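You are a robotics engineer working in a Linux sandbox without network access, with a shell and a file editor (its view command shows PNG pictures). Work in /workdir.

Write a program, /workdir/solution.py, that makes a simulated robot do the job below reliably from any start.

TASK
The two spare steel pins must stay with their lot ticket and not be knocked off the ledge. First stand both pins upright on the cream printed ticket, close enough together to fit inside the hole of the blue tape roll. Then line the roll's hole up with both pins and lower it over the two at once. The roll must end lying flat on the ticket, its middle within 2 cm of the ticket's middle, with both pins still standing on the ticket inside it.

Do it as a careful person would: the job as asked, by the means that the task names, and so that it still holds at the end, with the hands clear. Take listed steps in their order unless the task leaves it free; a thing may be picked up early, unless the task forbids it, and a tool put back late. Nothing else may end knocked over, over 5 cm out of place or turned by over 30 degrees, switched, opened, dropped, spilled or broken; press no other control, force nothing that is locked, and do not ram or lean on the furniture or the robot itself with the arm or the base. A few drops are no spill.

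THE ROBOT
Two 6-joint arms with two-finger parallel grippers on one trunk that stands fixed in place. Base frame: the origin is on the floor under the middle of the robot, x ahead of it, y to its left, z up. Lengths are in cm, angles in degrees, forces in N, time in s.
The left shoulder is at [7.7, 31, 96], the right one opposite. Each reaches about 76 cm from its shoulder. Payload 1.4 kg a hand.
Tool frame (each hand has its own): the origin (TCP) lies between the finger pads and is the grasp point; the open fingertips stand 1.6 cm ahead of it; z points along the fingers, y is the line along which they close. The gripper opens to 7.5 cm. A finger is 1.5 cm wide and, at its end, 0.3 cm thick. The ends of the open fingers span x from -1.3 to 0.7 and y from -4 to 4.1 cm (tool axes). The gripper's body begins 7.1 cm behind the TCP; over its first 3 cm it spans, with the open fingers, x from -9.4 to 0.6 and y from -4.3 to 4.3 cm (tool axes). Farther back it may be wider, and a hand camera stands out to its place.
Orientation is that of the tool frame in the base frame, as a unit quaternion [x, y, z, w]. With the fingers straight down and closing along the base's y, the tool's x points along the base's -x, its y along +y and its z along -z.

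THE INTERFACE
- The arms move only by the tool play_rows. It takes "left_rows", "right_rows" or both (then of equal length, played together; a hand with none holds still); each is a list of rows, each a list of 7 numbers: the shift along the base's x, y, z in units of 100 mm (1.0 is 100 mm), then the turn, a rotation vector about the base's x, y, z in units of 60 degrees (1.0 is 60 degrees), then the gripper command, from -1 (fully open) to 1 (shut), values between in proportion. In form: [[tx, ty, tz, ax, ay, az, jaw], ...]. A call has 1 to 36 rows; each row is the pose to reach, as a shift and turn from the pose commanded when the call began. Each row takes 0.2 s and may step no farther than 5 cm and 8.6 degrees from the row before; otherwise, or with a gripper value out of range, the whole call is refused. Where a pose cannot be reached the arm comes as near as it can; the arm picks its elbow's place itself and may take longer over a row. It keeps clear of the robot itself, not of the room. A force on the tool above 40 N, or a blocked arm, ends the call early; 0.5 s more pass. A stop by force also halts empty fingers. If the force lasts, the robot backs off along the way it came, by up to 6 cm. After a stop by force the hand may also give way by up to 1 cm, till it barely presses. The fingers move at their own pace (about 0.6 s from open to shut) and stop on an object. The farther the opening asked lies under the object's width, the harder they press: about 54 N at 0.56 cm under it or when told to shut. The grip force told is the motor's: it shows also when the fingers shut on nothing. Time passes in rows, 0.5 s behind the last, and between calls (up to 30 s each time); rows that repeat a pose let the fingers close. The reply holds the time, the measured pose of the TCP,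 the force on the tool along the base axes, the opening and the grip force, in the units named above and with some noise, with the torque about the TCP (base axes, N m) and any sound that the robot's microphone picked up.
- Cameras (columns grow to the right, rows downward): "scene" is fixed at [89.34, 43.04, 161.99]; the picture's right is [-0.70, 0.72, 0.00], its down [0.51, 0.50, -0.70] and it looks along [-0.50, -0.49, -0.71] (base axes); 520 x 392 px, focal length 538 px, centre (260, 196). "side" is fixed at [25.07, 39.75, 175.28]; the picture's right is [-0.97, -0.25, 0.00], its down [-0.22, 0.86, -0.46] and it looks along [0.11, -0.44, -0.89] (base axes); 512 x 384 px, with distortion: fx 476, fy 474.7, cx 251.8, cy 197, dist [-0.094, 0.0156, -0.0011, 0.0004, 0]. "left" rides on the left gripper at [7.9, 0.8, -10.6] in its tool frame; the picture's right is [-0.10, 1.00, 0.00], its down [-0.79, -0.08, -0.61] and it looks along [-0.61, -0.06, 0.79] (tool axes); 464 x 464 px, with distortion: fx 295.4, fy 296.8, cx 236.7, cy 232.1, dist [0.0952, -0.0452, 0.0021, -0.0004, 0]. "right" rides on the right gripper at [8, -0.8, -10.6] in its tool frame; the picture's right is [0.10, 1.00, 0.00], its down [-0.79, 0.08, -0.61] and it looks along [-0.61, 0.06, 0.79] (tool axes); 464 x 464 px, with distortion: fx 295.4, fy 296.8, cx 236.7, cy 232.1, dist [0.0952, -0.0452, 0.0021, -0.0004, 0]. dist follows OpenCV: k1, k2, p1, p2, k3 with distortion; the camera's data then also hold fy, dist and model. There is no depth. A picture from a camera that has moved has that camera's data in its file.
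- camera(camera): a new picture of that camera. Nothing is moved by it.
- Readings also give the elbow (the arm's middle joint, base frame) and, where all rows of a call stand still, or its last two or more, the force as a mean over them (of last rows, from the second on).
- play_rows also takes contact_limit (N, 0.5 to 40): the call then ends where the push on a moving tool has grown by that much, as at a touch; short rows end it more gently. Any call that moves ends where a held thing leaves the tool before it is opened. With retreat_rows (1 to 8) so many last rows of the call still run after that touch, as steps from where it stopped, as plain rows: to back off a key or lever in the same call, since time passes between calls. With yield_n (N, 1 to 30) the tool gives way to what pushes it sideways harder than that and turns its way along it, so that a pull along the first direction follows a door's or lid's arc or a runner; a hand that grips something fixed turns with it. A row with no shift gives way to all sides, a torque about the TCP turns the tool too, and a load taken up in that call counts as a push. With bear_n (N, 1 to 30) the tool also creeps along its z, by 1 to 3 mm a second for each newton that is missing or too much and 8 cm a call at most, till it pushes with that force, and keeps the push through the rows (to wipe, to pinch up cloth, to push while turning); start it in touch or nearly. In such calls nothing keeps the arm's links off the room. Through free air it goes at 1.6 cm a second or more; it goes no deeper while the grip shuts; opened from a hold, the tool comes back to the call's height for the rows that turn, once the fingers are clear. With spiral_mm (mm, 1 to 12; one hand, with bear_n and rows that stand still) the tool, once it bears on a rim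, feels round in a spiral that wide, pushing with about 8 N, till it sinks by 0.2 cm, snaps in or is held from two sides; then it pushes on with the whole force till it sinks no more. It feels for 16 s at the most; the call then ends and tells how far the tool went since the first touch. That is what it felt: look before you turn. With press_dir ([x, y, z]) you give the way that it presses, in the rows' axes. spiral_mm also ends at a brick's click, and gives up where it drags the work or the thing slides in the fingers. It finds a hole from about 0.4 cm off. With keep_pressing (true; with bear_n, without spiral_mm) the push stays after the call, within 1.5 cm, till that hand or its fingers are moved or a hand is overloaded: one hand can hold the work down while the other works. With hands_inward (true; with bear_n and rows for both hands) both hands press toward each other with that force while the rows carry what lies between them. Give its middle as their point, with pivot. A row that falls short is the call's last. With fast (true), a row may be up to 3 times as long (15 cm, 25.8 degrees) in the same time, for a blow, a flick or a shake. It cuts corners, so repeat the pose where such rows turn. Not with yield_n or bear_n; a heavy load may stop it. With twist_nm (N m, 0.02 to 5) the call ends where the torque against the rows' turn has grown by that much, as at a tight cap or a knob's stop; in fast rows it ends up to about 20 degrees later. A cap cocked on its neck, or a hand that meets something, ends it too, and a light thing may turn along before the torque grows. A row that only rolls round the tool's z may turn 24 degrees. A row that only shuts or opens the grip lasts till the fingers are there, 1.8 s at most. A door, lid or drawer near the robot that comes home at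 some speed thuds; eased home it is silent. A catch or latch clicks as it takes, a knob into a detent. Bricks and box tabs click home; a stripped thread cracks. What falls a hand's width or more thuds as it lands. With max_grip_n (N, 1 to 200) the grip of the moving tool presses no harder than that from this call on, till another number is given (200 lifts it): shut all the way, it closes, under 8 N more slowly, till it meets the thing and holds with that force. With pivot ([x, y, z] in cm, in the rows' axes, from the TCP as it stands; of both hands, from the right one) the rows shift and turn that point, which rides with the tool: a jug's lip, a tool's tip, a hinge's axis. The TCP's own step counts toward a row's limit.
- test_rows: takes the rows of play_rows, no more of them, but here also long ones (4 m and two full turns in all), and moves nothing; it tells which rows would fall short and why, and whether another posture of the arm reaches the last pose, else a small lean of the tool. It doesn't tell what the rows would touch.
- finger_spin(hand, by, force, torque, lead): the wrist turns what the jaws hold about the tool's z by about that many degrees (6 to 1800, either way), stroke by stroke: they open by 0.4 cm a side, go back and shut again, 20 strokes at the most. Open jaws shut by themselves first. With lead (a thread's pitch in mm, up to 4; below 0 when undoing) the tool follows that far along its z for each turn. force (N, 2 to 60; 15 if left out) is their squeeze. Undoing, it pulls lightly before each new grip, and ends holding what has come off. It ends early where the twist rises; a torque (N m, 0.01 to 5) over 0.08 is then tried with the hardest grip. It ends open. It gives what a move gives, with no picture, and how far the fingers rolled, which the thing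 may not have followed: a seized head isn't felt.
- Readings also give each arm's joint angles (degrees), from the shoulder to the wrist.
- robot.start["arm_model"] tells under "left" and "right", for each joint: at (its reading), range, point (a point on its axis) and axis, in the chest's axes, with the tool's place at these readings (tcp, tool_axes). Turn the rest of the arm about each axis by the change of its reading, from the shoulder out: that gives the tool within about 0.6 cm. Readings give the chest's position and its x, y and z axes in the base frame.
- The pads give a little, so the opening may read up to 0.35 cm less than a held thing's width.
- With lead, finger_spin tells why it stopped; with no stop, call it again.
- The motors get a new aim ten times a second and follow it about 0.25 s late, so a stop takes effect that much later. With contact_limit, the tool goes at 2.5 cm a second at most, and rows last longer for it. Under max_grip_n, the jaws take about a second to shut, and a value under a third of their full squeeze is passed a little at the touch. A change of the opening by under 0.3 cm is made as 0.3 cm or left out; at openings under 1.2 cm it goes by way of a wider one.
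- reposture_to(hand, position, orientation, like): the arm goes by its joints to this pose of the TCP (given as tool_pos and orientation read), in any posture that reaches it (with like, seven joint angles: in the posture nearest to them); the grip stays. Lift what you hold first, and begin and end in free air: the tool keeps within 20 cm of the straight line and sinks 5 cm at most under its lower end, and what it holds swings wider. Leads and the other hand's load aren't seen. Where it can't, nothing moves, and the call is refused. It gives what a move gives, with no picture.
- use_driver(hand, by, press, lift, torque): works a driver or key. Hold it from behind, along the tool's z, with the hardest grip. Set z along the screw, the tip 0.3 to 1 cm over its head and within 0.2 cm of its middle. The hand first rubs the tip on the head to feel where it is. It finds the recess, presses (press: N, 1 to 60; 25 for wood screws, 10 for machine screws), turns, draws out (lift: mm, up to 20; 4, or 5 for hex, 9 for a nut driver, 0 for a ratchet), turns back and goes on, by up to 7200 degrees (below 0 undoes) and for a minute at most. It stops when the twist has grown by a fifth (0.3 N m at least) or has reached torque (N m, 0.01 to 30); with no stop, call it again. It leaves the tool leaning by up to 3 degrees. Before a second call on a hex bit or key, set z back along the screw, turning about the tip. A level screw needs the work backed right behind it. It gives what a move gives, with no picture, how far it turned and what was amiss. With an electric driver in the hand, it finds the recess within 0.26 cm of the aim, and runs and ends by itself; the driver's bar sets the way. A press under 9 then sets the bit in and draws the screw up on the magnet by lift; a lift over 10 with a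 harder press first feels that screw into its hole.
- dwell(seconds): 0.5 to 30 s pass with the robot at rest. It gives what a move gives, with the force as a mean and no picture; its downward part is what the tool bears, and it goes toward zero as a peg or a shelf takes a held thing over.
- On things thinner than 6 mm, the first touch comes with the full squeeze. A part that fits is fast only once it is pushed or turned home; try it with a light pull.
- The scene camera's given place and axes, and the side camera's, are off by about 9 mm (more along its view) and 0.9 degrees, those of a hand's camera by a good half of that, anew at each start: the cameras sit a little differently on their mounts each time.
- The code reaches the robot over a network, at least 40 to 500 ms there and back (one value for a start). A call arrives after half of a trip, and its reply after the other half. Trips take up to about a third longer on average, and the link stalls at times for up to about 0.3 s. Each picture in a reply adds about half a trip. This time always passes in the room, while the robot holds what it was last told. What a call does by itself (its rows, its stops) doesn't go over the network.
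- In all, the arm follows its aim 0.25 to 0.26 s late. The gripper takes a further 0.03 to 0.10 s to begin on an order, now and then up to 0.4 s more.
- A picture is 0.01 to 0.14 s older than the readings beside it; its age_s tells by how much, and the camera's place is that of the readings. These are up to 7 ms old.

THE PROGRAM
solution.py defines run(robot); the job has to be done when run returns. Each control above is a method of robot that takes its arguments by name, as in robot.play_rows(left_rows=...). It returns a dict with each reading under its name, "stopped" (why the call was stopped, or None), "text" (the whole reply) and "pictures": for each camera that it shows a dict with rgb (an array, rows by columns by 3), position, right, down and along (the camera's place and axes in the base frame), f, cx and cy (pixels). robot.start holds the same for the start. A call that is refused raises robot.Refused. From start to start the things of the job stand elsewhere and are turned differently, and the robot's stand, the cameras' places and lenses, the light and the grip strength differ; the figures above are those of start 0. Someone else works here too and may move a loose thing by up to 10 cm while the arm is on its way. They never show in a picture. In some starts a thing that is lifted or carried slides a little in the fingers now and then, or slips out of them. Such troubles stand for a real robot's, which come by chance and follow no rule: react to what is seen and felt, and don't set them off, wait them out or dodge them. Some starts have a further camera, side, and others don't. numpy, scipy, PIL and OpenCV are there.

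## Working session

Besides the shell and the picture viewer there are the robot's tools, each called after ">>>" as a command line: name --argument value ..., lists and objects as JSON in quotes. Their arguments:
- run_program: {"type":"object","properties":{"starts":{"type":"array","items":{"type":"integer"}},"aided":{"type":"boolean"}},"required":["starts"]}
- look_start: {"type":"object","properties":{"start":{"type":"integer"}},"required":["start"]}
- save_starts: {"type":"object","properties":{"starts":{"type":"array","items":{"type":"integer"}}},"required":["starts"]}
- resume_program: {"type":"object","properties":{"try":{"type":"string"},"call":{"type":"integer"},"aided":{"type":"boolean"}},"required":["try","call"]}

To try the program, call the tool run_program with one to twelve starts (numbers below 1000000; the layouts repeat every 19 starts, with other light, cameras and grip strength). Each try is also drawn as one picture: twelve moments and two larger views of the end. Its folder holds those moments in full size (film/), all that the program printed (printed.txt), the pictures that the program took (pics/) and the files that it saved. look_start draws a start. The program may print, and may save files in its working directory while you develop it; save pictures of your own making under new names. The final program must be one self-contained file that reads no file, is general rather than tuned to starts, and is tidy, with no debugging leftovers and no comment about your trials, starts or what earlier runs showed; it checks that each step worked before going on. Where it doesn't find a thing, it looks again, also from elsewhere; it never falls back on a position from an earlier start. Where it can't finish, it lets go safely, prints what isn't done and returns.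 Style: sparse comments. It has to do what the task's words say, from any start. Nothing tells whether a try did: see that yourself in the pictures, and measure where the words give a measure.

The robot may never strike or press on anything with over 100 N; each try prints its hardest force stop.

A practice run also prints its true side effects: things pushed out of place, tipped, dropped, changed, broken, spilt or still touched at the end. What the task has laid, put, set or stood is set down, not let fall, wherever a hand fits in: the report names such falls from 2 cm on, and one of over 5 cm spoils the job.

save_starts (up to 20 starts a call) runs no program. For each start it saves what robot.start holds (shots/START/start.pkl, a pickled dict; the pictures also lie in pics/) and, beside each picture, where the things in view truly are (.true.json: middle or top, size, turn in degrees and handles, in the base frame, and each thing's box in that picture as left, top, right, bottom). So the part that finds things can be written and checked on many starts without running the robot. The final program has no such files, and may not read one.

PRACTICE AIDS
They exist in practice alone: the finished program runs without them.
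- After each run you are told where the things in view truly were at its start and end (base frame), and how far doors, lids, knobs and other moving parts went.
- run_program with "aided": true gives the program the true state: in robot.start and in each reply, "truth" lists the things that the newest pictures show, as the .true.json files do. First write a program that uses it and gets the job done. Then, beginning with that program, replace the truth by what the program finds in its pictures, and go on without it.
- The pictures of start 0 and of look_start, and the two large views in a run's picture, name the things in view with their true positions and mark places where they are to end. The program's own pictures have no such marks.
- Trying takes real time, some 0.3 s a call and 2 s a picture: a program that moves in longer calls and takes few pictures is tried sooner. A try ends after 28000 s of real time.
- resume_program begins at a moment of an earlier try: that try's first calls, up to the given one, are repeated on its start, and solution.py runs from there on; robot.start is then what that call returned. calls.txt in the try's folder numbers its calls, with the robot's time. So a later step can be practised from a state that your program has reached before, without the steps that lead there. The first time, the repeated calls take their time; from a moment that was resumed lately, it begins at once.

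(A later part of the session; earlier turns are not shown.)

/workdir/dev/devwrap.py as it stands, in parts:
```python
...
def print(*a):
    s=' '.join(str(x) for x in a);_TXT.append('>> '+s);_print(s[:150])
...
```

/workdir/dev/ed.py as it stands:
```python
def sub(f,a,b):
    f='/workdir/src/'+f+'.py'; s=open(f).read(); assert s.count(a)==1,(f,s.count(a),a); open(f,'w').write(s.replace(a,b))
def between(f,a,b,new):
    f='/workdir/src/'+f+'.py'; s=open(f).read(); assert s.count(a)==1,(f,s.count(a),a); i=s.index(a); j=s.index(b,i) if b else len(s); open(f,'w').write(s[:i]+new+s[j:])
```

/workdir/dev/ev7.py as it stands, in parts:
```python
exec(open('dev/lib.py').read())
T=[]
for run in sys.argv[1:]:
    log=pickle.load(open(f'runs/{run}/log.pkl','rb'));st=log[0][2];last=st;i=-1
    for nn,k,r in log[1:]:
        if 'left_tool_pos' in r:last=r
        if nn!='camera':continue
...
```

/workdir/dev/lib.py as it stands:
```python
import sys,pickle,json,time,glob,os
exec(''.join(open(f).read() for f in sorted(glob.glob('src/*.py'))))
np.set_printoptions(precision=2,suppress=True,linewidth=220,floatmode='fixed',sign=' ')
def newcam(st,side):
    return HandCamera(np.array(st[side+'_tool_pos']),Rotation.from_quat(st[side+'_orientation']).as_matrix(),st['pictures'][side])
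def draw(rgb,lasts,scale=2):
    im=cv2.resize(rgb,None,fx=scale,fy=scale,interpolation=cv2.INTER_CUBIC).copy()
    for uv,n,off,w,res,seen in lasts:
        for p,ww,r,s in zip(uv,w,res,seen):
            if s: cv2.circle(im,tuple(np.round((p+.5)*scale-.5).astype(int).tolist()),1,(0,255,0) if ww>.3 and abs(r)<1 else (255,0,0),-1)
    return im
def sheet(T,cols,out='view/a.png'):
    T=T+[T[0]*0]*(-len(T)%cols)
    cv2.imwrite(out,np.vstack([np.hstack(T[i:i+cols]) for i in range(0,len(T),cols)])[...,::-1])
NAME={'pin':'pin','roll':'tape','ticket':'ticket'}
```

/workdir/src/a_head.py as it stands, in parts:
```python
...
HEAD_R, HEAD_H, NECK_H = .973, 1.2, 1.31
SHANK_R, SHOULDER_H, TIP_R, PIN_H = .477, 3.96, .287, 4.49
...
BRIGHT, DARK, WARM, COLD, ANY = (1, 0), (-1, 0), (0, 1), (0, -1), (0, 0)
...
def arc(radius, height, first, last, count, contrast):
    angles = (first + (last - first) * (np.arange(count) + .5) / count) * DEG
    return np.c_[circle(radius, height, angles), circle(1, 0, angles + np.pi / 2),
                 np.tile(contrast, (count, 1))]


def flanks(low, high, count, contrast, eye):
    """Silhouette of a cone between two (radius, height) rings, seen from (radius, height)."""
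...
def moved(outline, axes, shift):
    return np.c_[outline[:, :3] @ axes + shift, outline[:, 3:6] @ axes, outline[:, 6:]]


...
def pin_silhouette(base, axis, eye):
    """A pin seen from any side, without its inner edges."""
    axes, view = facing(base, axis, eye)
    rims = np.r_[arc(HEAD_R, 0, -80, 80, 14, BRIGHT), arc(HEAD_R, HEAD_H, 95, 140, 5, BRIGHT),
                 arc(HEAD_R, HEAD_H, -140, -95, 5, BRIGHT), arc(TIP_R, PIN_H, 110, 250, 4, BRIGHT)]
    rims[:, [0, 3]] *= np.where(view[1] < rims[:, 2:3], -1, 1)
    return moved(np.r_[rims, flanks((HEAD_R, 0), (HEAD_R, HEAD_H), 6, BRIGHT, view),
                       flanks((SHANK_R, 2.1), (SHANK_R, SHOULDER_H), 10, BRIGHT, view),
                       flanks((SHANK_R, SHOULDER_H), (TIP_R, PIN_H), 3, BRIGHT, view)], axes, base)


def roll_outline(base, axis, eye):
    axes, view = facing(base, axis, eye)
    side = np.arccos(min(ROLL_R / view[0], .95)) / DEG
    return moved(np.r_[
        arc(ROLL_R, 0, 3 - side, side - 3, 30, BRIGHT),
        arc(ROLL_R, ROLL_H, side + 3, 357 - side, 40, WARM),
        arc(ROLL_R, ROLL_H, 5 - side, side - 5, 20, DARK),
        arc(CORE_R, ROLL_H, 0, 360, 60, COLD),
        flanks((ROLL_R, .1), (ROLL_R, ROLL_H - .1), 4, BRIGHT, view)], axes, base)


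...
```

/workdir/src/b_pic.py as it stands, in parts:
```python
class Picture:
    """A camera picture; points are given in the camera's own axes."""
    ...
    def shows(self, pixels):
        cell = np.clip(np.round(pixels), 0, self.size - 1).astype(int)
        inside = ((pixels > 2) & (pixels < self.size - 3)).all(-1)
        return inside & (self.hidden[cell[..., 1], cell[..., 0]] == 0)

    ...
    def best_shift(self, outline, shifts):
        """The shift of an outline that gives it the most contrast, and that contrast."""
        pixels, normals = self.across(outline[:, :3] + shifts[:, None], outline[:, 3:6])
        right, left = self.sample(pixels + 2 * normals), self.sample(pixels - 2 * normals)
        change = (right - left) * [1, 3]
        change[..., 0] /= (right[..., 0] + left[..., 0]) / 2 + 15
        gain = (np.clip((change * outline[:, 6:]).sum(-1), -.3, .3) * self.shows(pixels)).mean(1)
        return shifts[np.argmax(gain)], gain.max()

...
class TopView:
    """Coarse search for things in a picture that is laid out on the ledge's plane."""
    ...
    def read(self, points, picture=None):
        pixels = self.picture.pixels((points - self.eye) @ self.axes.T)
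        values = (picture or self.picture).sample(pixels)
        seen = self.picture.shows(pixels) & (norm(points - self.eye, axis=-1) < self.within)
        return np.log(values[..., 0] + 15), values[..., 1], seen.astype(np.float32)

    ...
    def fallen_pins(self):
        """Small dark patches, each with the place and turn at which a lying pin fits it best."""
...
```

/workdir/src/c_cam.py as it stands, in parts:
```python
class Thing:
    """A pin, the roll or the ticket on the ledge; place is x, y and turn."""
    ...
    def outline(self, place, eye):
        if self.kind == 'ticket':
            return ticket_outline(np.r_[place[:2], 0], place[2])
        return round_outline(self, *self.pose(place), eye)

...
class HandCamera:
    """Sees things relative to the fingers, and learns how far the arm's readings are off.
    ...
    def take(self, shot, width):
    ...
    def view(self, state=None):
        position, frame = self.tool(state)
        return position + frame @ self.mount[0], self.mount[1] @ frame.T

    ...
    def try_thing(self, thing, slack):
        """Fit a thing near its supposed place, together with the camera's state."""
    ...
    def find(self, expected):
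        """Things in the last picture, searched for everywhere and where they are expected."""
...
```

View /workdir/view/a.png

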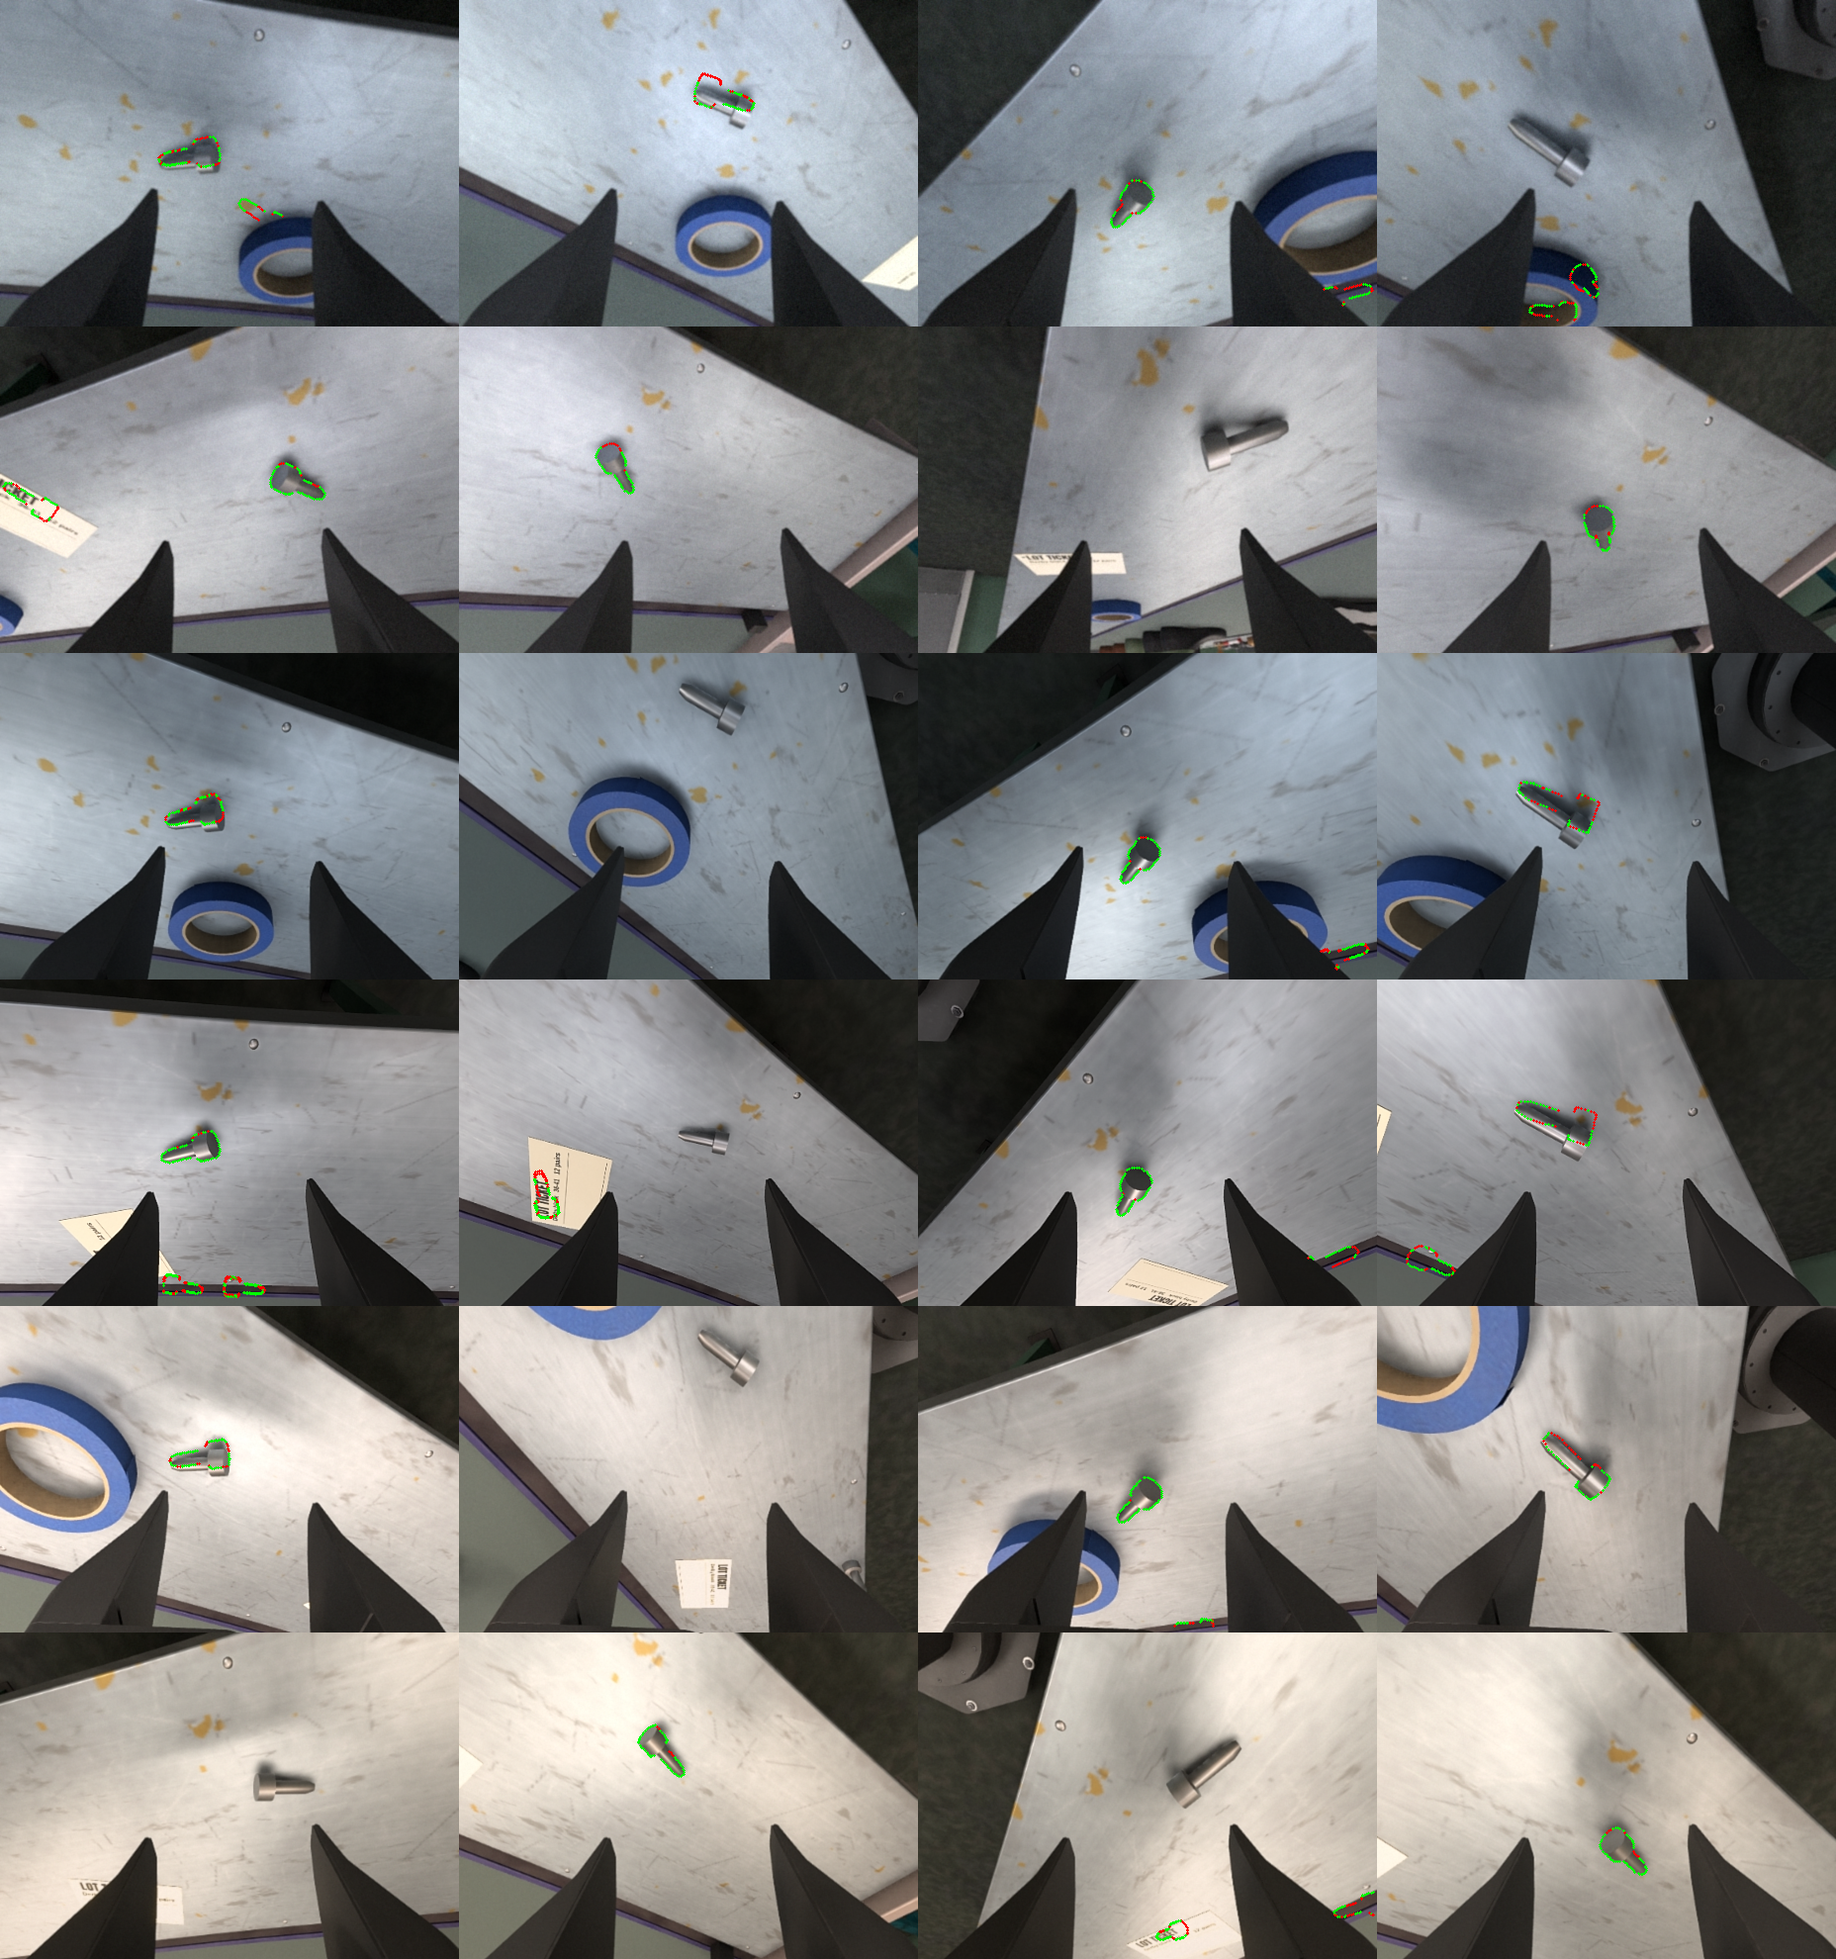

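```bash
cd /workdir && cat > dev/ev8.py <<'EOF'
exec(open('dev/lib.py').read())
if not os.path.exists('/tmp/ly.pkl'):
    D=[]
    for run in sorted(glob.glob('runs/012_*')):
        log=pickle.load(open(f'{run}/log.pkl','rb'));st=log[0][2];last=st;i=-1
        for nn,k,r in log[1:]:
            if 'left_tool_pos' in r:last=r
            if nn!='camera':continue
            i+=1;side=k['camera']
            if not r.get('tag','').endswith('look_at'): continue
            cam=newcam(st,side);cam.take(st['pictures'][side],7.49);cam.take(r['pictures'][side],last[side+'_width']);cam.find([])
            D.append((run,i,r,side,last[side+'_width'],{k:v for k,v in cam.__dict__.items() if k not in('picture','plain','trace')},cam.picture.hidden))
    pickle.dump(D,open('/tmp/ly.pkl','wb'))
D=pickle.load(open('/tmp/ly.pkl','rb'));T=[];Q=[];B=[]
for run,i,r,side,w,d,hid in D:
    cam=HandCamera.__new__(HandCamera);cam.__dict__.update(d);cam.picture=Picture(r['pictures'][side]);cam.picture.hidden=hid;cam.trace=[]
    tr=[np.array(t['centre'][:2]) for t in r['truth'] if 'pin' in t['name'] and t['tilt']>50]
    eye,A=cam.view();q=0
    for g,p in TopView(cam.picture,eye,A,np.clip(2.3*eye[2],22,38)).fallen_pins():
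        cam.try_thing(Thing('pin',p,True),3)
    for t in cam.trace:
        if t[3]<.85: continue
        if any(norm(c-t[2][3:5])<4.5 for c in tr): q=max(q,t[4])
        else: B.append(t[4])
    if r['tag'].startswith('_run'):
        Q.append(q);T.append(draw(r['pictures'][side]['rgb'],[t[-1] for t in cam.trace if t[4]>.6 and t[4]>=q],1)[:330])
print(np.sort(Q));print(np.sort(B)[-8:]);sheet(T[:20],5)
EOF
python dev/ev8.py; python - <<'EOF'
exec(open('/workdir/dev/ed.py').read())
between('a_head',"    rims = np.r_[","def roll_outline",'''    rims = np.r_[arc(HEAD_R, 0, -80, 80, 14, ANY), arc(HEAD_R, HEAD_H, 95, 140, 5, ANY),
                 arc(HEAD_R, HEAD_H, -140, -95, 5, ANY), arc(TIP_R, PIN_H, 110, 250, 4, ANY)]
    rims[:, [0, 3]] *= np.where(view[1] < rims[:, 2:3], -1, 1)
    return moved(np.r_[rims, flanks((HEAD_R, 0), (HEAD_R, HEAD_H), 6, ANY, view),
                       flanks((SHANK_R, 2.1), (SHANK_R, SHOULDER_H), 10, ANY, view),
                       flanks((SHANK_R, SHOULDER_H), (TIP_R, PIN_H), 3, ANY, view)], axes, base)


''')
sub('b_pic','''        gain = (np.clip((change * outline[:, 6:]).sum(-1), -.3, .3) * self.shows(pixels)).mean(1)
''','''        gain = np.where(outline[:, 6:].any(1), (change * outline[:, 6:]).sum(-1), abs(change[..., 0]))
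        gain = (np.clip(gain, -.3, .3) * self.shows(pixels)).mean(1)
''')
EOF
python dev/ev8.py
```

```text
[ 0.00  0.37  0.39  0.41  0.42  0.44  0.46  0.48  0.49  0.50  0.50  0.50  0.53  0.53  0.55  0.63  0.63  0.63  0.67  0.70  0.80  0.82  0.82  0.84  0.85  0.86  0.86  0.86  0.86  0.89  0.90  0.91  0.91  0.92  0.92  0.92
  0.94  0.95  0.97  0.98]
[ 0.64  0.65  0.65  0.69  0.69  0.71  0.73  0.75]
[ 0.00  0.46  0.48  0.50  0.51  0.54  0.56  0.57  0.57  0.59  0.60  0.60  0.61  0.63  0.64  0.66  0.66  0.69  0.74  0.79  0.81  0.83  0.85  0.85  0.86  0.86  0.86  0.87  0.89  0.90  0.90  0.90  0.91  0.91  0.92  0.92
  0.93  0.94  0.97  0.97]
[ 0.67  0.67  0.69  0.69  0.70  0.70  0.75  0.78]
```

```bash
cd /workdir && cat > /tmp/t.py <<'EOF'
exec(open('dev/lib.py').read())
D=pickle.load(open('/tmp/ly.pkl','rb'));T=[];rng=np.random.default_rng(0)
for run,i,r,side,w,d,hid in D:
    if not r['tag'].startswith('_run'):continue
    cam=HandCamera.__new__(HandCamera);cam.__dict__.update(d);cam.picture=Picture(r['pictures'][side]);cam.picture.hidden=hid;cam.trace=[]
    tr=[np.array(t['centre'][:2]) for t in r['truth'] if 'pin' in t['name'] and t['tilt']>50]
    eye,A=cam.view()
    for g,p in TopView(cam.picture,eye,A,np.clip(2.3*eye[2],22,38)).fallen_pins():
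        if any(norm(c-p[:2])<4.5 for c in tr): cam.try_thing(Thing('pin',p,True),3)
    if not cam.trace: continue
    b=max(cam.trace,key=lambda t:t[4])
    if b[4]>.8 or len(T)>=12: continue
    q0=b[4];p=b[2][3:]
    for _ in range(25):
        cam.try_thing(Thing('pin',p+rng.normal(size=3)*[.4,.4,.15],True),3)
    b=max(cam.trace,key=lambda t:t[4]);print(run,i,'%.2f %.2f'%(q0,b[4]),b[2][3:]-p,b[2][:3]*[1,57,57])
    im=draw(r['pictures'][side]['rgb'],[b[-1]],4);c=(b[-1][0].mean(0)*4).astype(int)
    T.append(np.pad(im,((200,200),(200,200),(0,0)))[c[1]+50:c[1]+350,c[0]:c[0]+400])
sheet(T,4)
EOF
python /tmp/t.py
```

```text
runs/012_start0 11 0.66 0.73 [ 0.75  0.01 -0.06] [ 75.18   0.16   0.36]
runs/012_start0 12 0.57 0.71 [ 0.15 -0.40  0.07] [75.39 -0.71 -0.19]
runs/012_start0 14 0.48 0.83 [ 0.90  0.37 -0.27] [75.70 -1.06 -0.44]
runs/012_start0 24 0.79 0.79 [ 0.03 -0.04 -0.00] [75.60  0.63 -1.32]
runs/012_start1 13 0.60 0.75 [ 0.15  0.04  0.00] [75.82 -1.00  1.74]
runs/012_start1 14 0.56 0.78 [ 0.09  0.04  0.07] [75.41 -0.15  1.71]
runs/012_start1 22 0.63 0.89 [ 0.41  0.13 -0.11] [75.76 -3.12  1.43]
runs/012_start1 23 0.60 0.78 [ 0.47 -0.60  0.04] [75.37 -2.19  0.53]
runs/012_start1 25 0.51 0.85 [ 0.26 -0.23 -0.04] [75.36 -1.05 -0.67]
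runs/012_start14 9 0.50 0.84 [ 0.70  0.27 -0.04] [75.47 -0.73 -1.29]
runs/012_start14 12 0.46 0.92 [ 0.62  0.56 -0.33] [75.58 -0.98 -2.24]
runs/012_start14 22 0.64 0.83 [ 0.06 -0.02 -0.09] [75.49 -0.07 -1.44]
```

View /workdir/view/a.png

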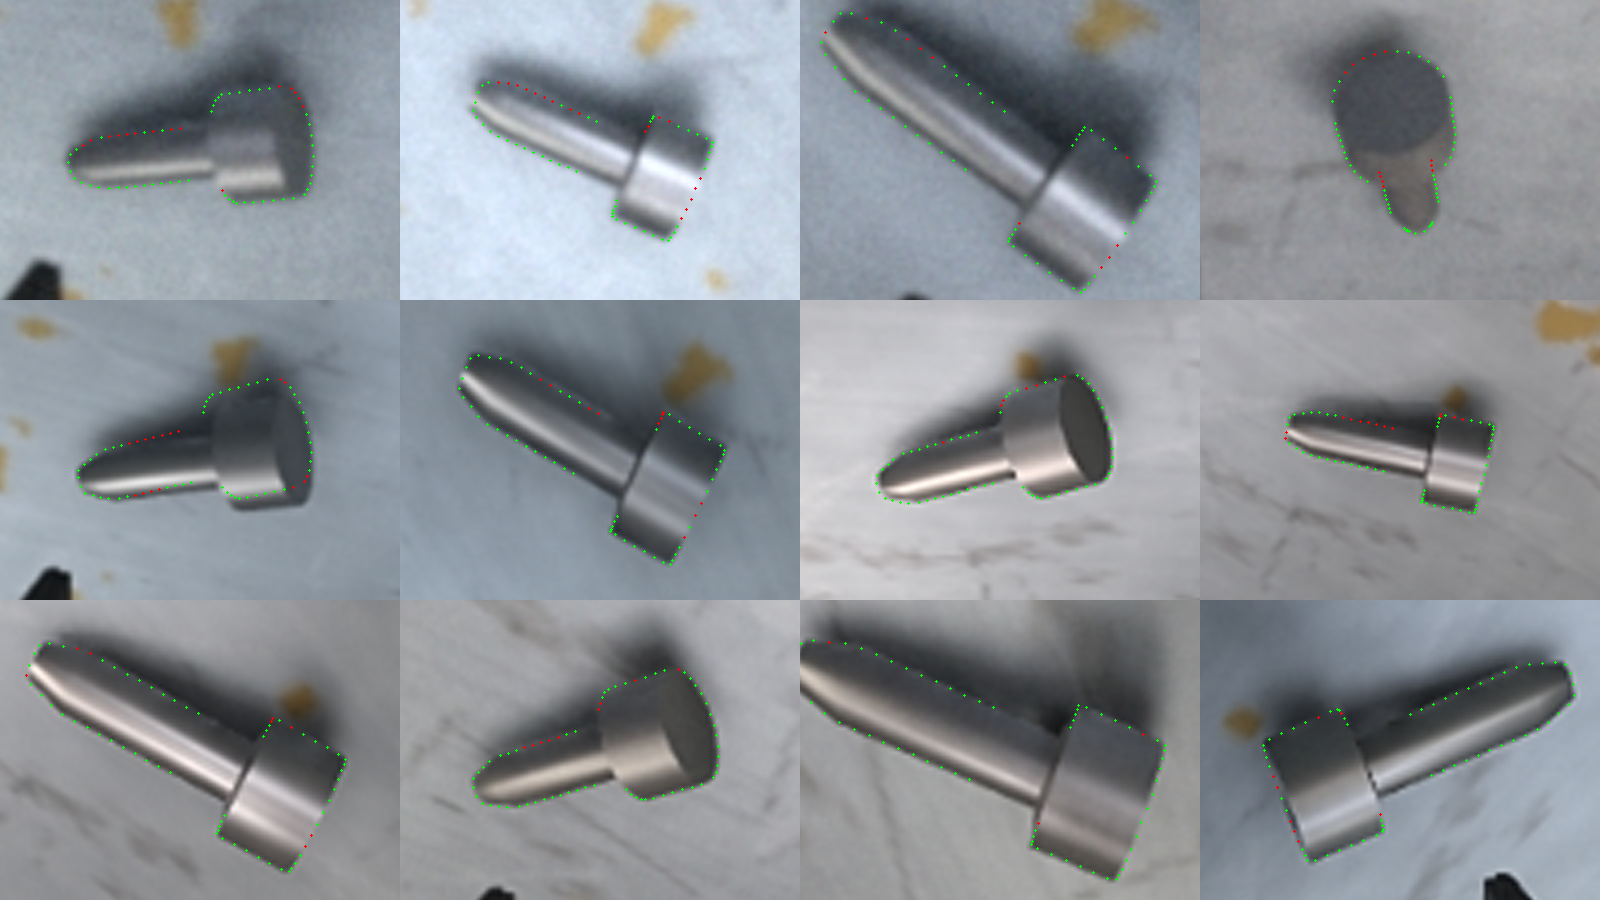

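```bash
cd /workdir; wc -l src/*.py; cat src/a_head.py src/b_pic.py
```

```text
  173 src/a_head.py
  224 src/b_pic.py
  200 src/c_cam.py
  144 src/d_arm.py
  525 src/e_job.py
 1266 total
"""Stand two pins on their lot ticket, then lower the tape roll over both.

Lengths are in cm and angles in radians. Heights count from the top of the ledge.
"""
from collections import namedtuple
from copy import copy

import cv2
import numpy as np
from numpy.linalg import norm
from scipy.linalg import block_diag
from scipy.ndimage import maximum_filter
from scipy.spatial.transform import Rotation

UP = np.array([0., 0., 1.])
DEG = np.pi / 180

HEAD_R, HEAD_H, NECK_H = .973, 1.2, 1.31
SHANK_R, SHOULDER_H, TIP_R, PIN_H = .477, 3.96, .287, 4.49
ROLL_R, CORE_R, HOLE_R, ROLL_H = 5.6, 4.1, 3.8, 2.5
TICKET_HALF = np.array([6., 3.75])
WORK_HEIGHT = 75.5  # first guess only: each camera measures the ledge's height

# What lies to the right of an outline, compared with its left: (brightness, warmth).
BRIGHT, DARK, WARM, COLD, ANY = (1, 0), (-1, 0), (0, 1), (0, -1), (0, 0)


def rotation(vector):
    return cv2.Rodrigues(np.array(vector, float))[0]


def rotvec(matrix):
    return Rotation.from_matrix(matrix).as_rotvec()


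def unit(v):
    return v / np.maximum(norm(v, axis=-1, keepdims=True), 1e-9)


def heading(angle):
    return np.array([np.cos(angle), np.sin(angle)])


def bearing(v):
    return np.arctan2(v[1], v[0])


def grid(*axes):
    return np.stack(np.meshgrid(*axes, indexing='ij'), -1)


def circle(radius, height, angles):
    return np.c_[radius * np.cos(angles), radius * np.sin(angles), np.full(len(angles), height)]


# An outline is an array of rows: point (3), tangent (3), contrast (2).

def line(a, b, count, contrast):
    a, b = np.array(a, float), np.array(b, float)
    share = (np.arange(count) + .5)[:, None] / count
    return np.c_[a + share * (b - a), np.tile([*unit(b - a), *contrast], (count, 1))]


def arc(radius, height, first, last, count, contrast):
    angles = (first + (last - first) * (np.arange(count) + .5) / count) * DEG
    return np.c_[circle(radius, height, angles), circle(1, 0, angles + np.pi / 2),
                 np.tile(contrast, (count, 1))]


def flanks(low, high, count, contrast, eye):
    """Silhouette of a cone between two (radius, height) rings, seen from (radius, height)."""
    slope = (high[0] - low[0]) / (high[1] - low[1])
    c = np.clip((low[0] + slope * (eye[1] - low[1])) / eye[0], -.9, .9)
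    s = np.sqrt(1 - c * c)
    a, b = (np.array([r * c, r * s, h]) for r, h in (low, high))
    return np.r_[line(a, b, count, contrast), line(b * [1, -1, 1], a * [1, -1, 1], count, contrast)]


def facing(base, axis, eye):
    """Axes of a round thing with x toward the eye, and the eye's (radius, height) in them."""
    height = (eye - base) @ axis
    out = eye - base - height * axis
    return np.array([unit(out), np.cross(axis, unit(out)), axis]), (norm(out) + 1e-6, height)


def moved(outline, axes, shift):
    return np.c_[outline[:, :3] @ axes + shift, outline[:, 3:6] @ axes, outline[:, 6:]]


def seen_from(outline, eye, axes):
    return moved(outline, axes.T, -axes @ eye)


def lying_pose(place):
    """Foot and axis of a fallen pin, which rests on the rims of its head and of its shank."""
    slope = np.arctan2(HEAD_R - SHANK_R, SHOULDER_H - HEAD_H)
    axis = np.r_[np.cos(slope) * heading(place[2]), -np.sin(slope)]
    return np.r_[place[:2], HEAD_R * np.cos(slope)] - HEAD_H * axis, axis


def pin_outline(base, axis, eye):
    axes, view = facing(base, axis, eye)
    return moved(np.r_[
        arc(HEAD_R, 0, -80, 80, 12, BRIGHT),
        flanks((HEAD_R, 0), (HEAD_R, HEAD_H), 5, BRIGHT, view),
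        arc(HEAD_R, HEAD_H, -80, 80, 12, DARK),
        arc(HEAD_R, HEAD_H, 95, 135, 3, ANY),
        arc(HEAD_R, HEAD_H, -135, -95, 3, ANY),
        arc(SHANK_R, NECK_H, -70, 70, 6, BRIGHT),
        flanks((SHANK_R, NECK_H + .1), (SHANK_R, SHOULDER_H), 12, BRIGHT, view),
        flanks((SHANK_R, SHOULDER_H), (TIP_R, PIN_H), 2, BRIGHT, view),
        arc(TIP_R, PIN_H, -60, 60, 4, DARK),
        arc(TIP_R, PIN_H, 120, 240, 4, ANY)], axes, base)


def pin_silhouette(base, axis, eye):
    """A pin seen from any side, without its inner edges."""
    axes, view = facing(base, axis, eye)
    rims = np.r_[arc(HEAD_R, 0, -80, 80, 14, ANY), arc(HEAD_R, HEAD_H, 95, 140, 5, ANY),
                 arc(HEAD_R, HEAD_H, -140, -95, 5, ANY), arc(TIP_R, PIN_H, 110, 250, 4, ANY)]
    rims[:, [0, 3]] *= np.where(view[1] < rims[:, 2:3], -1, 1)
    return moved(np.r_[rims, flanks((HEAD_R, 0), (HEAD_R, HEAD_H), 6, ANY, view),
                       flanks((SHANK_R, 2.1), (SHANK_R, SHOULDER_H), 10, ANY, view),
                       flanks((SHANK_R, SHOULDER_H), (TIP_R, PIN_H), 3, ANY, view)], axes, base)


def roll_outline(base, axis, eye):
    axes, view = facing(base, axis, eye)
    side = np.arccos(min(ROLL_R / view[0], .95)) / DEG
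    return moved(np.r_[
        arc(ROLL_R, 0, 3 - side, side - 3, 30, BRIGHT),
        arc(ROLL_R, ROLL_H, side + 3, 357 - side, 40, WARM),
        arc(ROLL_R, ROLL_H, 5 - side, side - 5, 20, DARK),
        arc(CORE_R, ROLL_H, 0, 360, 60, COLD),
        flanks((ROLL_R, .1), (ROLL_R, ROLL_H - .1), 4, BRIGHT, view)], axes, base)


def ticket_outline(middle, turn):
    corners = np.c_[TICKET_HALF * [[1, -1], [1, 1], [-1, 1], [-1, -1]], np.zeros(4)]
    sides = [line(corners[i - 1], corners[i], 18 if i % 2 else 28, COLD) for i in range(4)]
    return moved(np.vstack(sides), rotation(turn * UP).T, middle)


def finger_outline(width):
    """Both fingers as the hand camera sees them, in the tool frame."""
    corners = np.array([(.5, 2.07, -4.3), (.5, .75, -1.15), (.5, .267, 1.55), (.5, .024, 1.55),
                        (-.61, .024, 1.67), (-2.06, .024, 0), (-3.43, .024, -2.2)])
    corners[:, 1] += width / 2
    one = np.vstack([line(a, b, count, BRIGHT)
                     for a, b, count in zip(corners, corners[1:], (8, 12, 3, 3, 8, 8))])
    return np.r_[one, one * [1, -1, 1, -1, 1, -1, 1, 1]]


def finger_solids(width):
    """Convex pieces of the fingers, in the tool frame."""
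    tip = [(.5, .25, 1.55), (-.7, .25, 1.55)]
    waist = [(.5, .65, -1.4), (-3.4, .6, -1.4)]
    root = [(.5, 2.4, -5.8), (-9, 2.4, -5.8)]
    return [(np.r_[part, part * [1, 0, 1]] + [0, width / 2, 0]) * [1, side, 1]
            for part in (np.array(tip + waist), np.array(waist + root)) for side in (1, -1)]


def round_solids(kind, base, axis, eye):
    """Convex pieces of a pin or of the roll."""
    angles = np.linspace(0, 2 * np.pi, 19)
    if kind == 'roll':
        parts = [np.vstack([circle(r, h, angles[i:i + 2]) for r in (HOLE_R, ROLL_R) for h in (0, ROLL_H)])
                 for i in range(18)]
    else:
        parts = [np.r_[circle(r, 0, angles), circle(r, h, angles)]
                 for r, h in ((HEAD_R, HEAD_H), (SHANK_R, PIN_H))]
    axes = facing(base, axis, eye)[0]
    return [part @ axes + base for part in parts]


class Picture:
    """A camera picture; points are given in the camera's own axes."""

    def __init__(self, shot):
        self.rgb = rgb = cv2.GaussianBlur(shot['rgb'].astype(np.float32), (0, 0), .7)
        warmth = (rgb[..., 0] - rgb[..., 2]) / (rgb[..., 0] + rgb[..., 2] + 20)
        self.image = np.dstack([rgb.mean(2), warmth])
        self.lit = np.log(.3 * np.percentile(self.image[..., 0], 90) + 15)
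        self.hidden = np.zeros(rgb.shape[:2], np.uint8)
        self.size = np.array(rgb.shape[1::-1])
        self.lasts = {}  # DEV
        self.focal = np.array([shot['f'], shot.get('fy', shot['f'])])
        self.centre = np.array([shot['cx'], shot['cy']])
        self.lens = np.zeros(5) if shot.get('dist') is None else shot['dist']

    def without_print(self):
        """The picture with thin dark marks wiped out, and creaminess in place of warmth."""
        rgb = cv2.morphologyEx(self.rgb, cv2.MORPH_CLOSE, np.ones((11, 11), np.uint8))
        yellow, blue, light = rgb[..., :2].mean(2), rgb[..., 2], rgb.mean(2)
        plain = copy(self)
        plain.image = np.dstack([light, 2 * (yellow - blue) / (yellow + blue + 20) + .3 * np.log(light + 15)])
        return plain

    def pixels(self, points):
        depth = np.maximum(points[..., 2], .5)
        x, y = points[..., 0] / depth, points[..., 1] / depth
        r2 = np.minimum(x * x + y * y, 1.6)
        k1, k2, p1, p2, k3 = self.lens
        k = 1 + r2 * (k1 + r2 * (k2 + r2 * k3))
        return np.stack([x * k + 2 * p1 * x * y + p2 * (r2 + 2 * x * x),
                         y * k + p1 * (r2 + 2 * y * y) + 2 * p2 * x * y], -1) * self.focal + self.centre

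    def sample(self, pixels):
        flat = pixels.reshape(len(pixels), -1, 2).astype(np.float32)
        values = cv2.remap(self.image, flat, None, cv2.INTER_LINEAR, borderMode=cv2.BORDER_REPLICATE)
        return values.reshape(pixels.shape)

    def shows(self, pixels):
        cell = np.clip(np.round(pixels), 0, self.size - 1).astype(int)
        inside = ((pixels > 2) & (pixels < self.size - 3)).all(-1)
        return inside & (self.hidden[cell[..., 1], cell[..., 0]] == 0)

    def hide(self, solids):
        for solid in solids:
            hull = cv2.convexHull(np.clip(self.pixels(solid), -5000, 5000).round().astype(np.int32))
            cv2.fillConvexPoly(self.hidden, hull, 1)
            cv2.polylines(self.hidden, [hull], True, 1, 4)

    def across(self, points, tangents):
        pixels = self.pixels(points)
        return pixels, unit(self.pixels(points + .01 * tangents) - pixels)[..., ::-1] * [-1, 1]

    def edges(self, pixels, normals, contrast, reach):
        """Offset of the likeliest edge along each normal, and a weight for it."""
        steps = np.arange(-reach - 1.5, reach + 1.6, .5)
        spots = pixels[:, None] + steps[:, None] * normals[:, None]
        along = normals[:, None, ::-1] * [1, -1]
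        profile = sum(self.sample(spots + k * along) for k in (-1, 0, 1)) / 3
        change = profile[:, 4:] - profile[:, :-4]
        change[..., 0] /= profile[..., 0].mean(1, keepdims=True) + 15
        change[..., 1] *= 3
        gain = (change * contrast[:, None]).sum(-1)
        gain = np.where(contrast[:, 1:] == 0, np.maximum(gain, .6 * norm(change * [1, .5], axis=-1)), gain)
        before, here, after, steps = gain[:, :-2], gain[:, 1:-1], gain[:, 2:], steps[3:-3]
        peaks = np.where((here >= before) & (here > after), np.maximum(here, 0), 0)
        best = np.arange(len(gain)), np.argmax(peaks * np.exp(-(steps / reach) ** 2), 1)
        bend = np.minimum(before[best] - 2 * here[best] + after[best], -1e-6)
        offsets = steps[best[1]] + .25 * np.clip((before[best] - after[best]) / bend, -1, 1)
        return offsets, np.clip((peaks[best] - .025) / .06, 0, 1)

    def best_shift(self, outline, shifts):
        """The shift of an outline that gives it the most contrast, and that contrast."""
        pixels, normals = self.across(outline[:, :3] + shifts[:, None], outline[:, 3:6])
        right, left = self.sample(pixels + 2 * normals), self.sample(pixels - 2 * normals)
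        change = (right - left) * [1, 3]
        change[..., 0] /= (right[..., 0] + left[..., 0]) / 2 + 15
        gain = np.where(outline[:, 6:].any(1), (change * outline[:, 6:]).sum(-1), abs(change[..., 0]))
        gain = (np.clip(gain, -.3, .3) * self.shows(pixels)).mean(1)
        return shifts[np.argmax(gain)], gain.max()

    def fit(self, model, prior, spread, reaches, start=None):
        """Fit the outline model(x) to the edges.

        Returns x, its covariance, the share of the outline in view and how well that part fits.
        """
        x = np.array(prior if start is None else start, float)
        belief = np.linalg.inv(spread)
        flow = np.stack([self.pixels(model(x + d)[:, :3]) for d in 1e-4 * np.eye(len(x))], -1)
        flow = (flow - self.pixels(model(x)[:, :3])[..., None]) / 1e-4
        for reach in reaches:
            outline = model(x)
            pixels, normals = self.across(outline[:, :3], outline[:, 3:6])
            seen = self.shows(pixels)
            offsets, weights = self.edges(pixels, normals, outline[:, 6:], reach)
            slopes = (flow * normals[..., None]).sum(1)
            misses = offsets
            for share in (1, .6, .4, .3):
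                robust = weights * seen / (1 + (misses / (share * reach)) ** 2) ** 2
                covariance = np.linalg.inv(slopes.T @ (slopes * robust[:, None]) + belief)
                step = covariance @ (slopes.T @ (robust * offsets) + belief @ (prior - x))
                misses = offsets - slopes @ step
            x = x + step
        self.last = self.lasts[x.tobytes()] = (pixels, normals, offsets, weights, misses, seen)  # DEV
        return x, covariance, seen.mean(), (weights * seen * (abs(misses) < 1)).sum() / max(seen.sum(), 1)


CELL = .3


class TopView:
    """Coarse search for things in a picture that is laid out on the ledge's plane."""

    def __init__(self, picture, eye, axes, within):
        self.picture, self.eye, self.axes, self.within = picture, eye, axes, within
        low = np.maximum(eye[:2] - within, [20, -65])
        high = np.maximum(np.minimum(eye[:2] + within, [80, 65]), low + 15)
        self.cells = grid(np.arange(low[0], high[0], CELL), np.arange(low[1], high[1], CELL))

    def read(self, points, picture=None):
        pixels = self.picture.pixels((points - self.eye) @ self.axes.T)
        values = (picture or self.picture).sample(pixels)
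        seen = self.picture.shows(pixels) & (norm(points - self.eye, axis=-1) < self.within)
        return np.log(values[..., 0] + 15), values[..., 1], seen.astype(np.float32)

    def level(self, height, picture=None):
        return self.read(np.dstack([self.cells, np.full(self.cells.shape[:2], height)]), picture)

    def peaks(self, score, least, count, apart):
        found = np.argwhere((score > least) & (score == maximum_filter(score, int(apart / CELL) | 1)))
        return sorted(map(tuple, found), key=lambda cell: -score[cell])[:count]

    def ledge(self):
        """Normal of the ledge's long edges, and their distances along it."""
        light, _, seen = self.level(0)
        rise = (np.clip(light[4:] - light[:-4], -.5, .5) * seen[4:] * seen[:-4]).ravel()
        options = []
        for angle in np.arange(-20, 20.1, .5) * DEG:
            bins = np.clip(self.cells[2:-2] @ heading(angle) / CELL, 0, 399).astype(int).ravel()
            profile = np.bincount(bins, rise, 400)
            near = np.argmax(profile[:200])
            far = near + 50 + np.argmin(profile[near + 50:near + 150])
            options.append((profile[near] - profile[far], angle, near * CELL, far * CELL))
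        _, angle, near, far = max(options)
        return heading(angle), near, far

    def rolls(self):
        _, warmth, seen = self.level(ROLL_H)
        blue = np.clip((-warmth - .17) / .08, 0, 1) * seen
        radius = norm(grid(*[np.arange(-20, 21) * CELL] * 2), axis=-1)
        shares = []
        for zone in ((radius > CORE_R) & (radius < ROLL_R), radius < HOLE_R):
            kernel = (zone / zone.sum()).astype(np.float32)
            cover, view = (cv2.filter2D(m, -1, kernel, borderType=cv2.BORDER_CONSTANT) for m in (blue, seen))
            shares.append(cover / (view + .2))
        score = shares[0] - shares[1]
        return [(score[cell], np.r_[self.cells[cell], 0]) for cell in self.peaks(score, .3, 2, 8)]

    def tickets(self):
        light, warmth, seen = self.level(0)
        seen = cv2.erode(seen * (warmth > -.25), np.ones((5, 5), np.uint8))
        usable = seen * cv2.erode((light > self.picture.lit).astype(np.float32), np.ones((5, 5), np.uint8))
        cream = self.level(0, self.picture.without_print())[1]
        slope = np.stack(np.gradient(cv2.GaussianBlur(cream, (0, 0), 1.6)), -1)
        span = grid(*[np.arange(-25, 26) * CELL] * 2)
        turns = np.arange(0, 180, 6) * DEG
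        scores = []
        for turn in turns:
            total = view = 0
            for k in (0, 1):
                normal, along = heading(turn + k * np.pi / 2), heading(turn + (1 - k) * np.pi / 2)
                gain = np.tanh(slope @ normal / .018) * usable
                sides = np.maximum(1 - abs(abs(span @ normal) - TICKET_HALF[k]) / CELL, 0)
                sides = (sides * (abs(span @ along) < TICKET_HALF[1 - k])).astype(np.float32)
                sides /= 2 * sides.sum()
                total += cv2.filter2D(gain, -1, -np.sign(span @ normal) * sides, borderType=cv2.BORDER_CONSTANT)
                view += cv2.filter2D(seen, -1, sides, borderType=cv2.BORDER_CONSTANT)
            scores.append(total / (view + .3))
        score, turn = np.max(scores, 0), turns[np.argmax(scores, 0)]
        return [(score[cell], np.r_[self.cells[cell], turn[cell]]) for cell in self.peaks(score, .2, 3, 6)]

    def pins(self):
        """A pin shows a dark head side with a light top, and a shank that stands out on both sides."""
        out = unit(self.eye[:2] - self.cells)
        across = out[..., ::-1] * [-1, 1]

        def light(a, b, height):
            spots = np.dstack([self.cells + a * out + b * across, np.full(out.shape[:2], height)])
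            return self.read(spots)[0]

        side = [light(.97 * np.cos(a), .97 * np.sin(a), .55) for a in (-.6, 0, .6)]
        side = .5 * (np.mean(side, 0) + np.max(side, 0))
        around = np.sort([light(1.6 * np.cos(a), 1.6 * np.sin(a), .2) for a in (-1.5, -.75, 0, .75, 1.5)], 0)
        top = np.mean([light(.73 * np.cos(a), .73 * np.sin(a), 1.28) for a in (-1.2, -.4, .4, 1.2)], 0)
        shank = []
        for height in (2.2, 2.9, 3.6):
            left, right = (light(0, b, height) - light(.2, 0, height) for b in (1.05, -1.05))
            shank.append(np.maximum(np.minimum(left, right), -.5 * np.maximum(left, right)))
        shank = np.mean(shank, 0)
        cues = [np.maximum(around[0] - side, .5 * np.minimum(around[3] - side, shank)), around[3] - side,
                top - side, shank + .08]
        score = np.prod(np.tanh(np.maximum(cues, 0) / .5), 0) ** .25
        score *= self.level(1.5)[2] * (around[3] > self.picture.lit)
        self.score = score  # DEV
        return [(score[cell], np.r_[self.cells[cell], 0]) for cell in self.peaks(score, .15, 8, 2.5)]

    def fallen_pins(self):
        """Small dark patches, each with the place and turn at which a lying pin fits it best."""
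        light, warmth, seen = self.level(.7)
        light = cv2.erode(light, np.ones((3, 3), np.uint8))
        ground = cv2.morphologyEx(light, cv2.MORPH_CLOSE, cv2.getStructuringElement(cv2.MORPH_ELLIPSE, (15, 15)))
        dark = np.minimum(ground - light, .6) * (ground > self.picture.lit) * cv2.erode(seen, np.ones((5, 5), np.uint8))
        shifts = grid(*[np.arange(-1.6, 1.7, .2)] * 2, [0]).reshape(-1, 3) @ self.axes.T
        found = []
        for cell in self.peaks(cv2.GaussianBlur(dark, (0, 0), 3), .1, 8, 4):
            options = []
            for turn in np.arange(0, 360, 15) * DEG:
                place = np.r_[self.cells[cell] - .4 * heading(turn), turn]
                outline = seen_from(pin_silhouette(*lying_pose(place), self.eye), self.eye, self.axes)
                shift, gain = self.picture.best_shift(outline[::2], shifts)
                options.append((gain, place + shift @ self.axes))
            found.append(max(options, key=lambda option: option[0]))
        return sorted(found, key=lambda option: -option[0])[:3]
```

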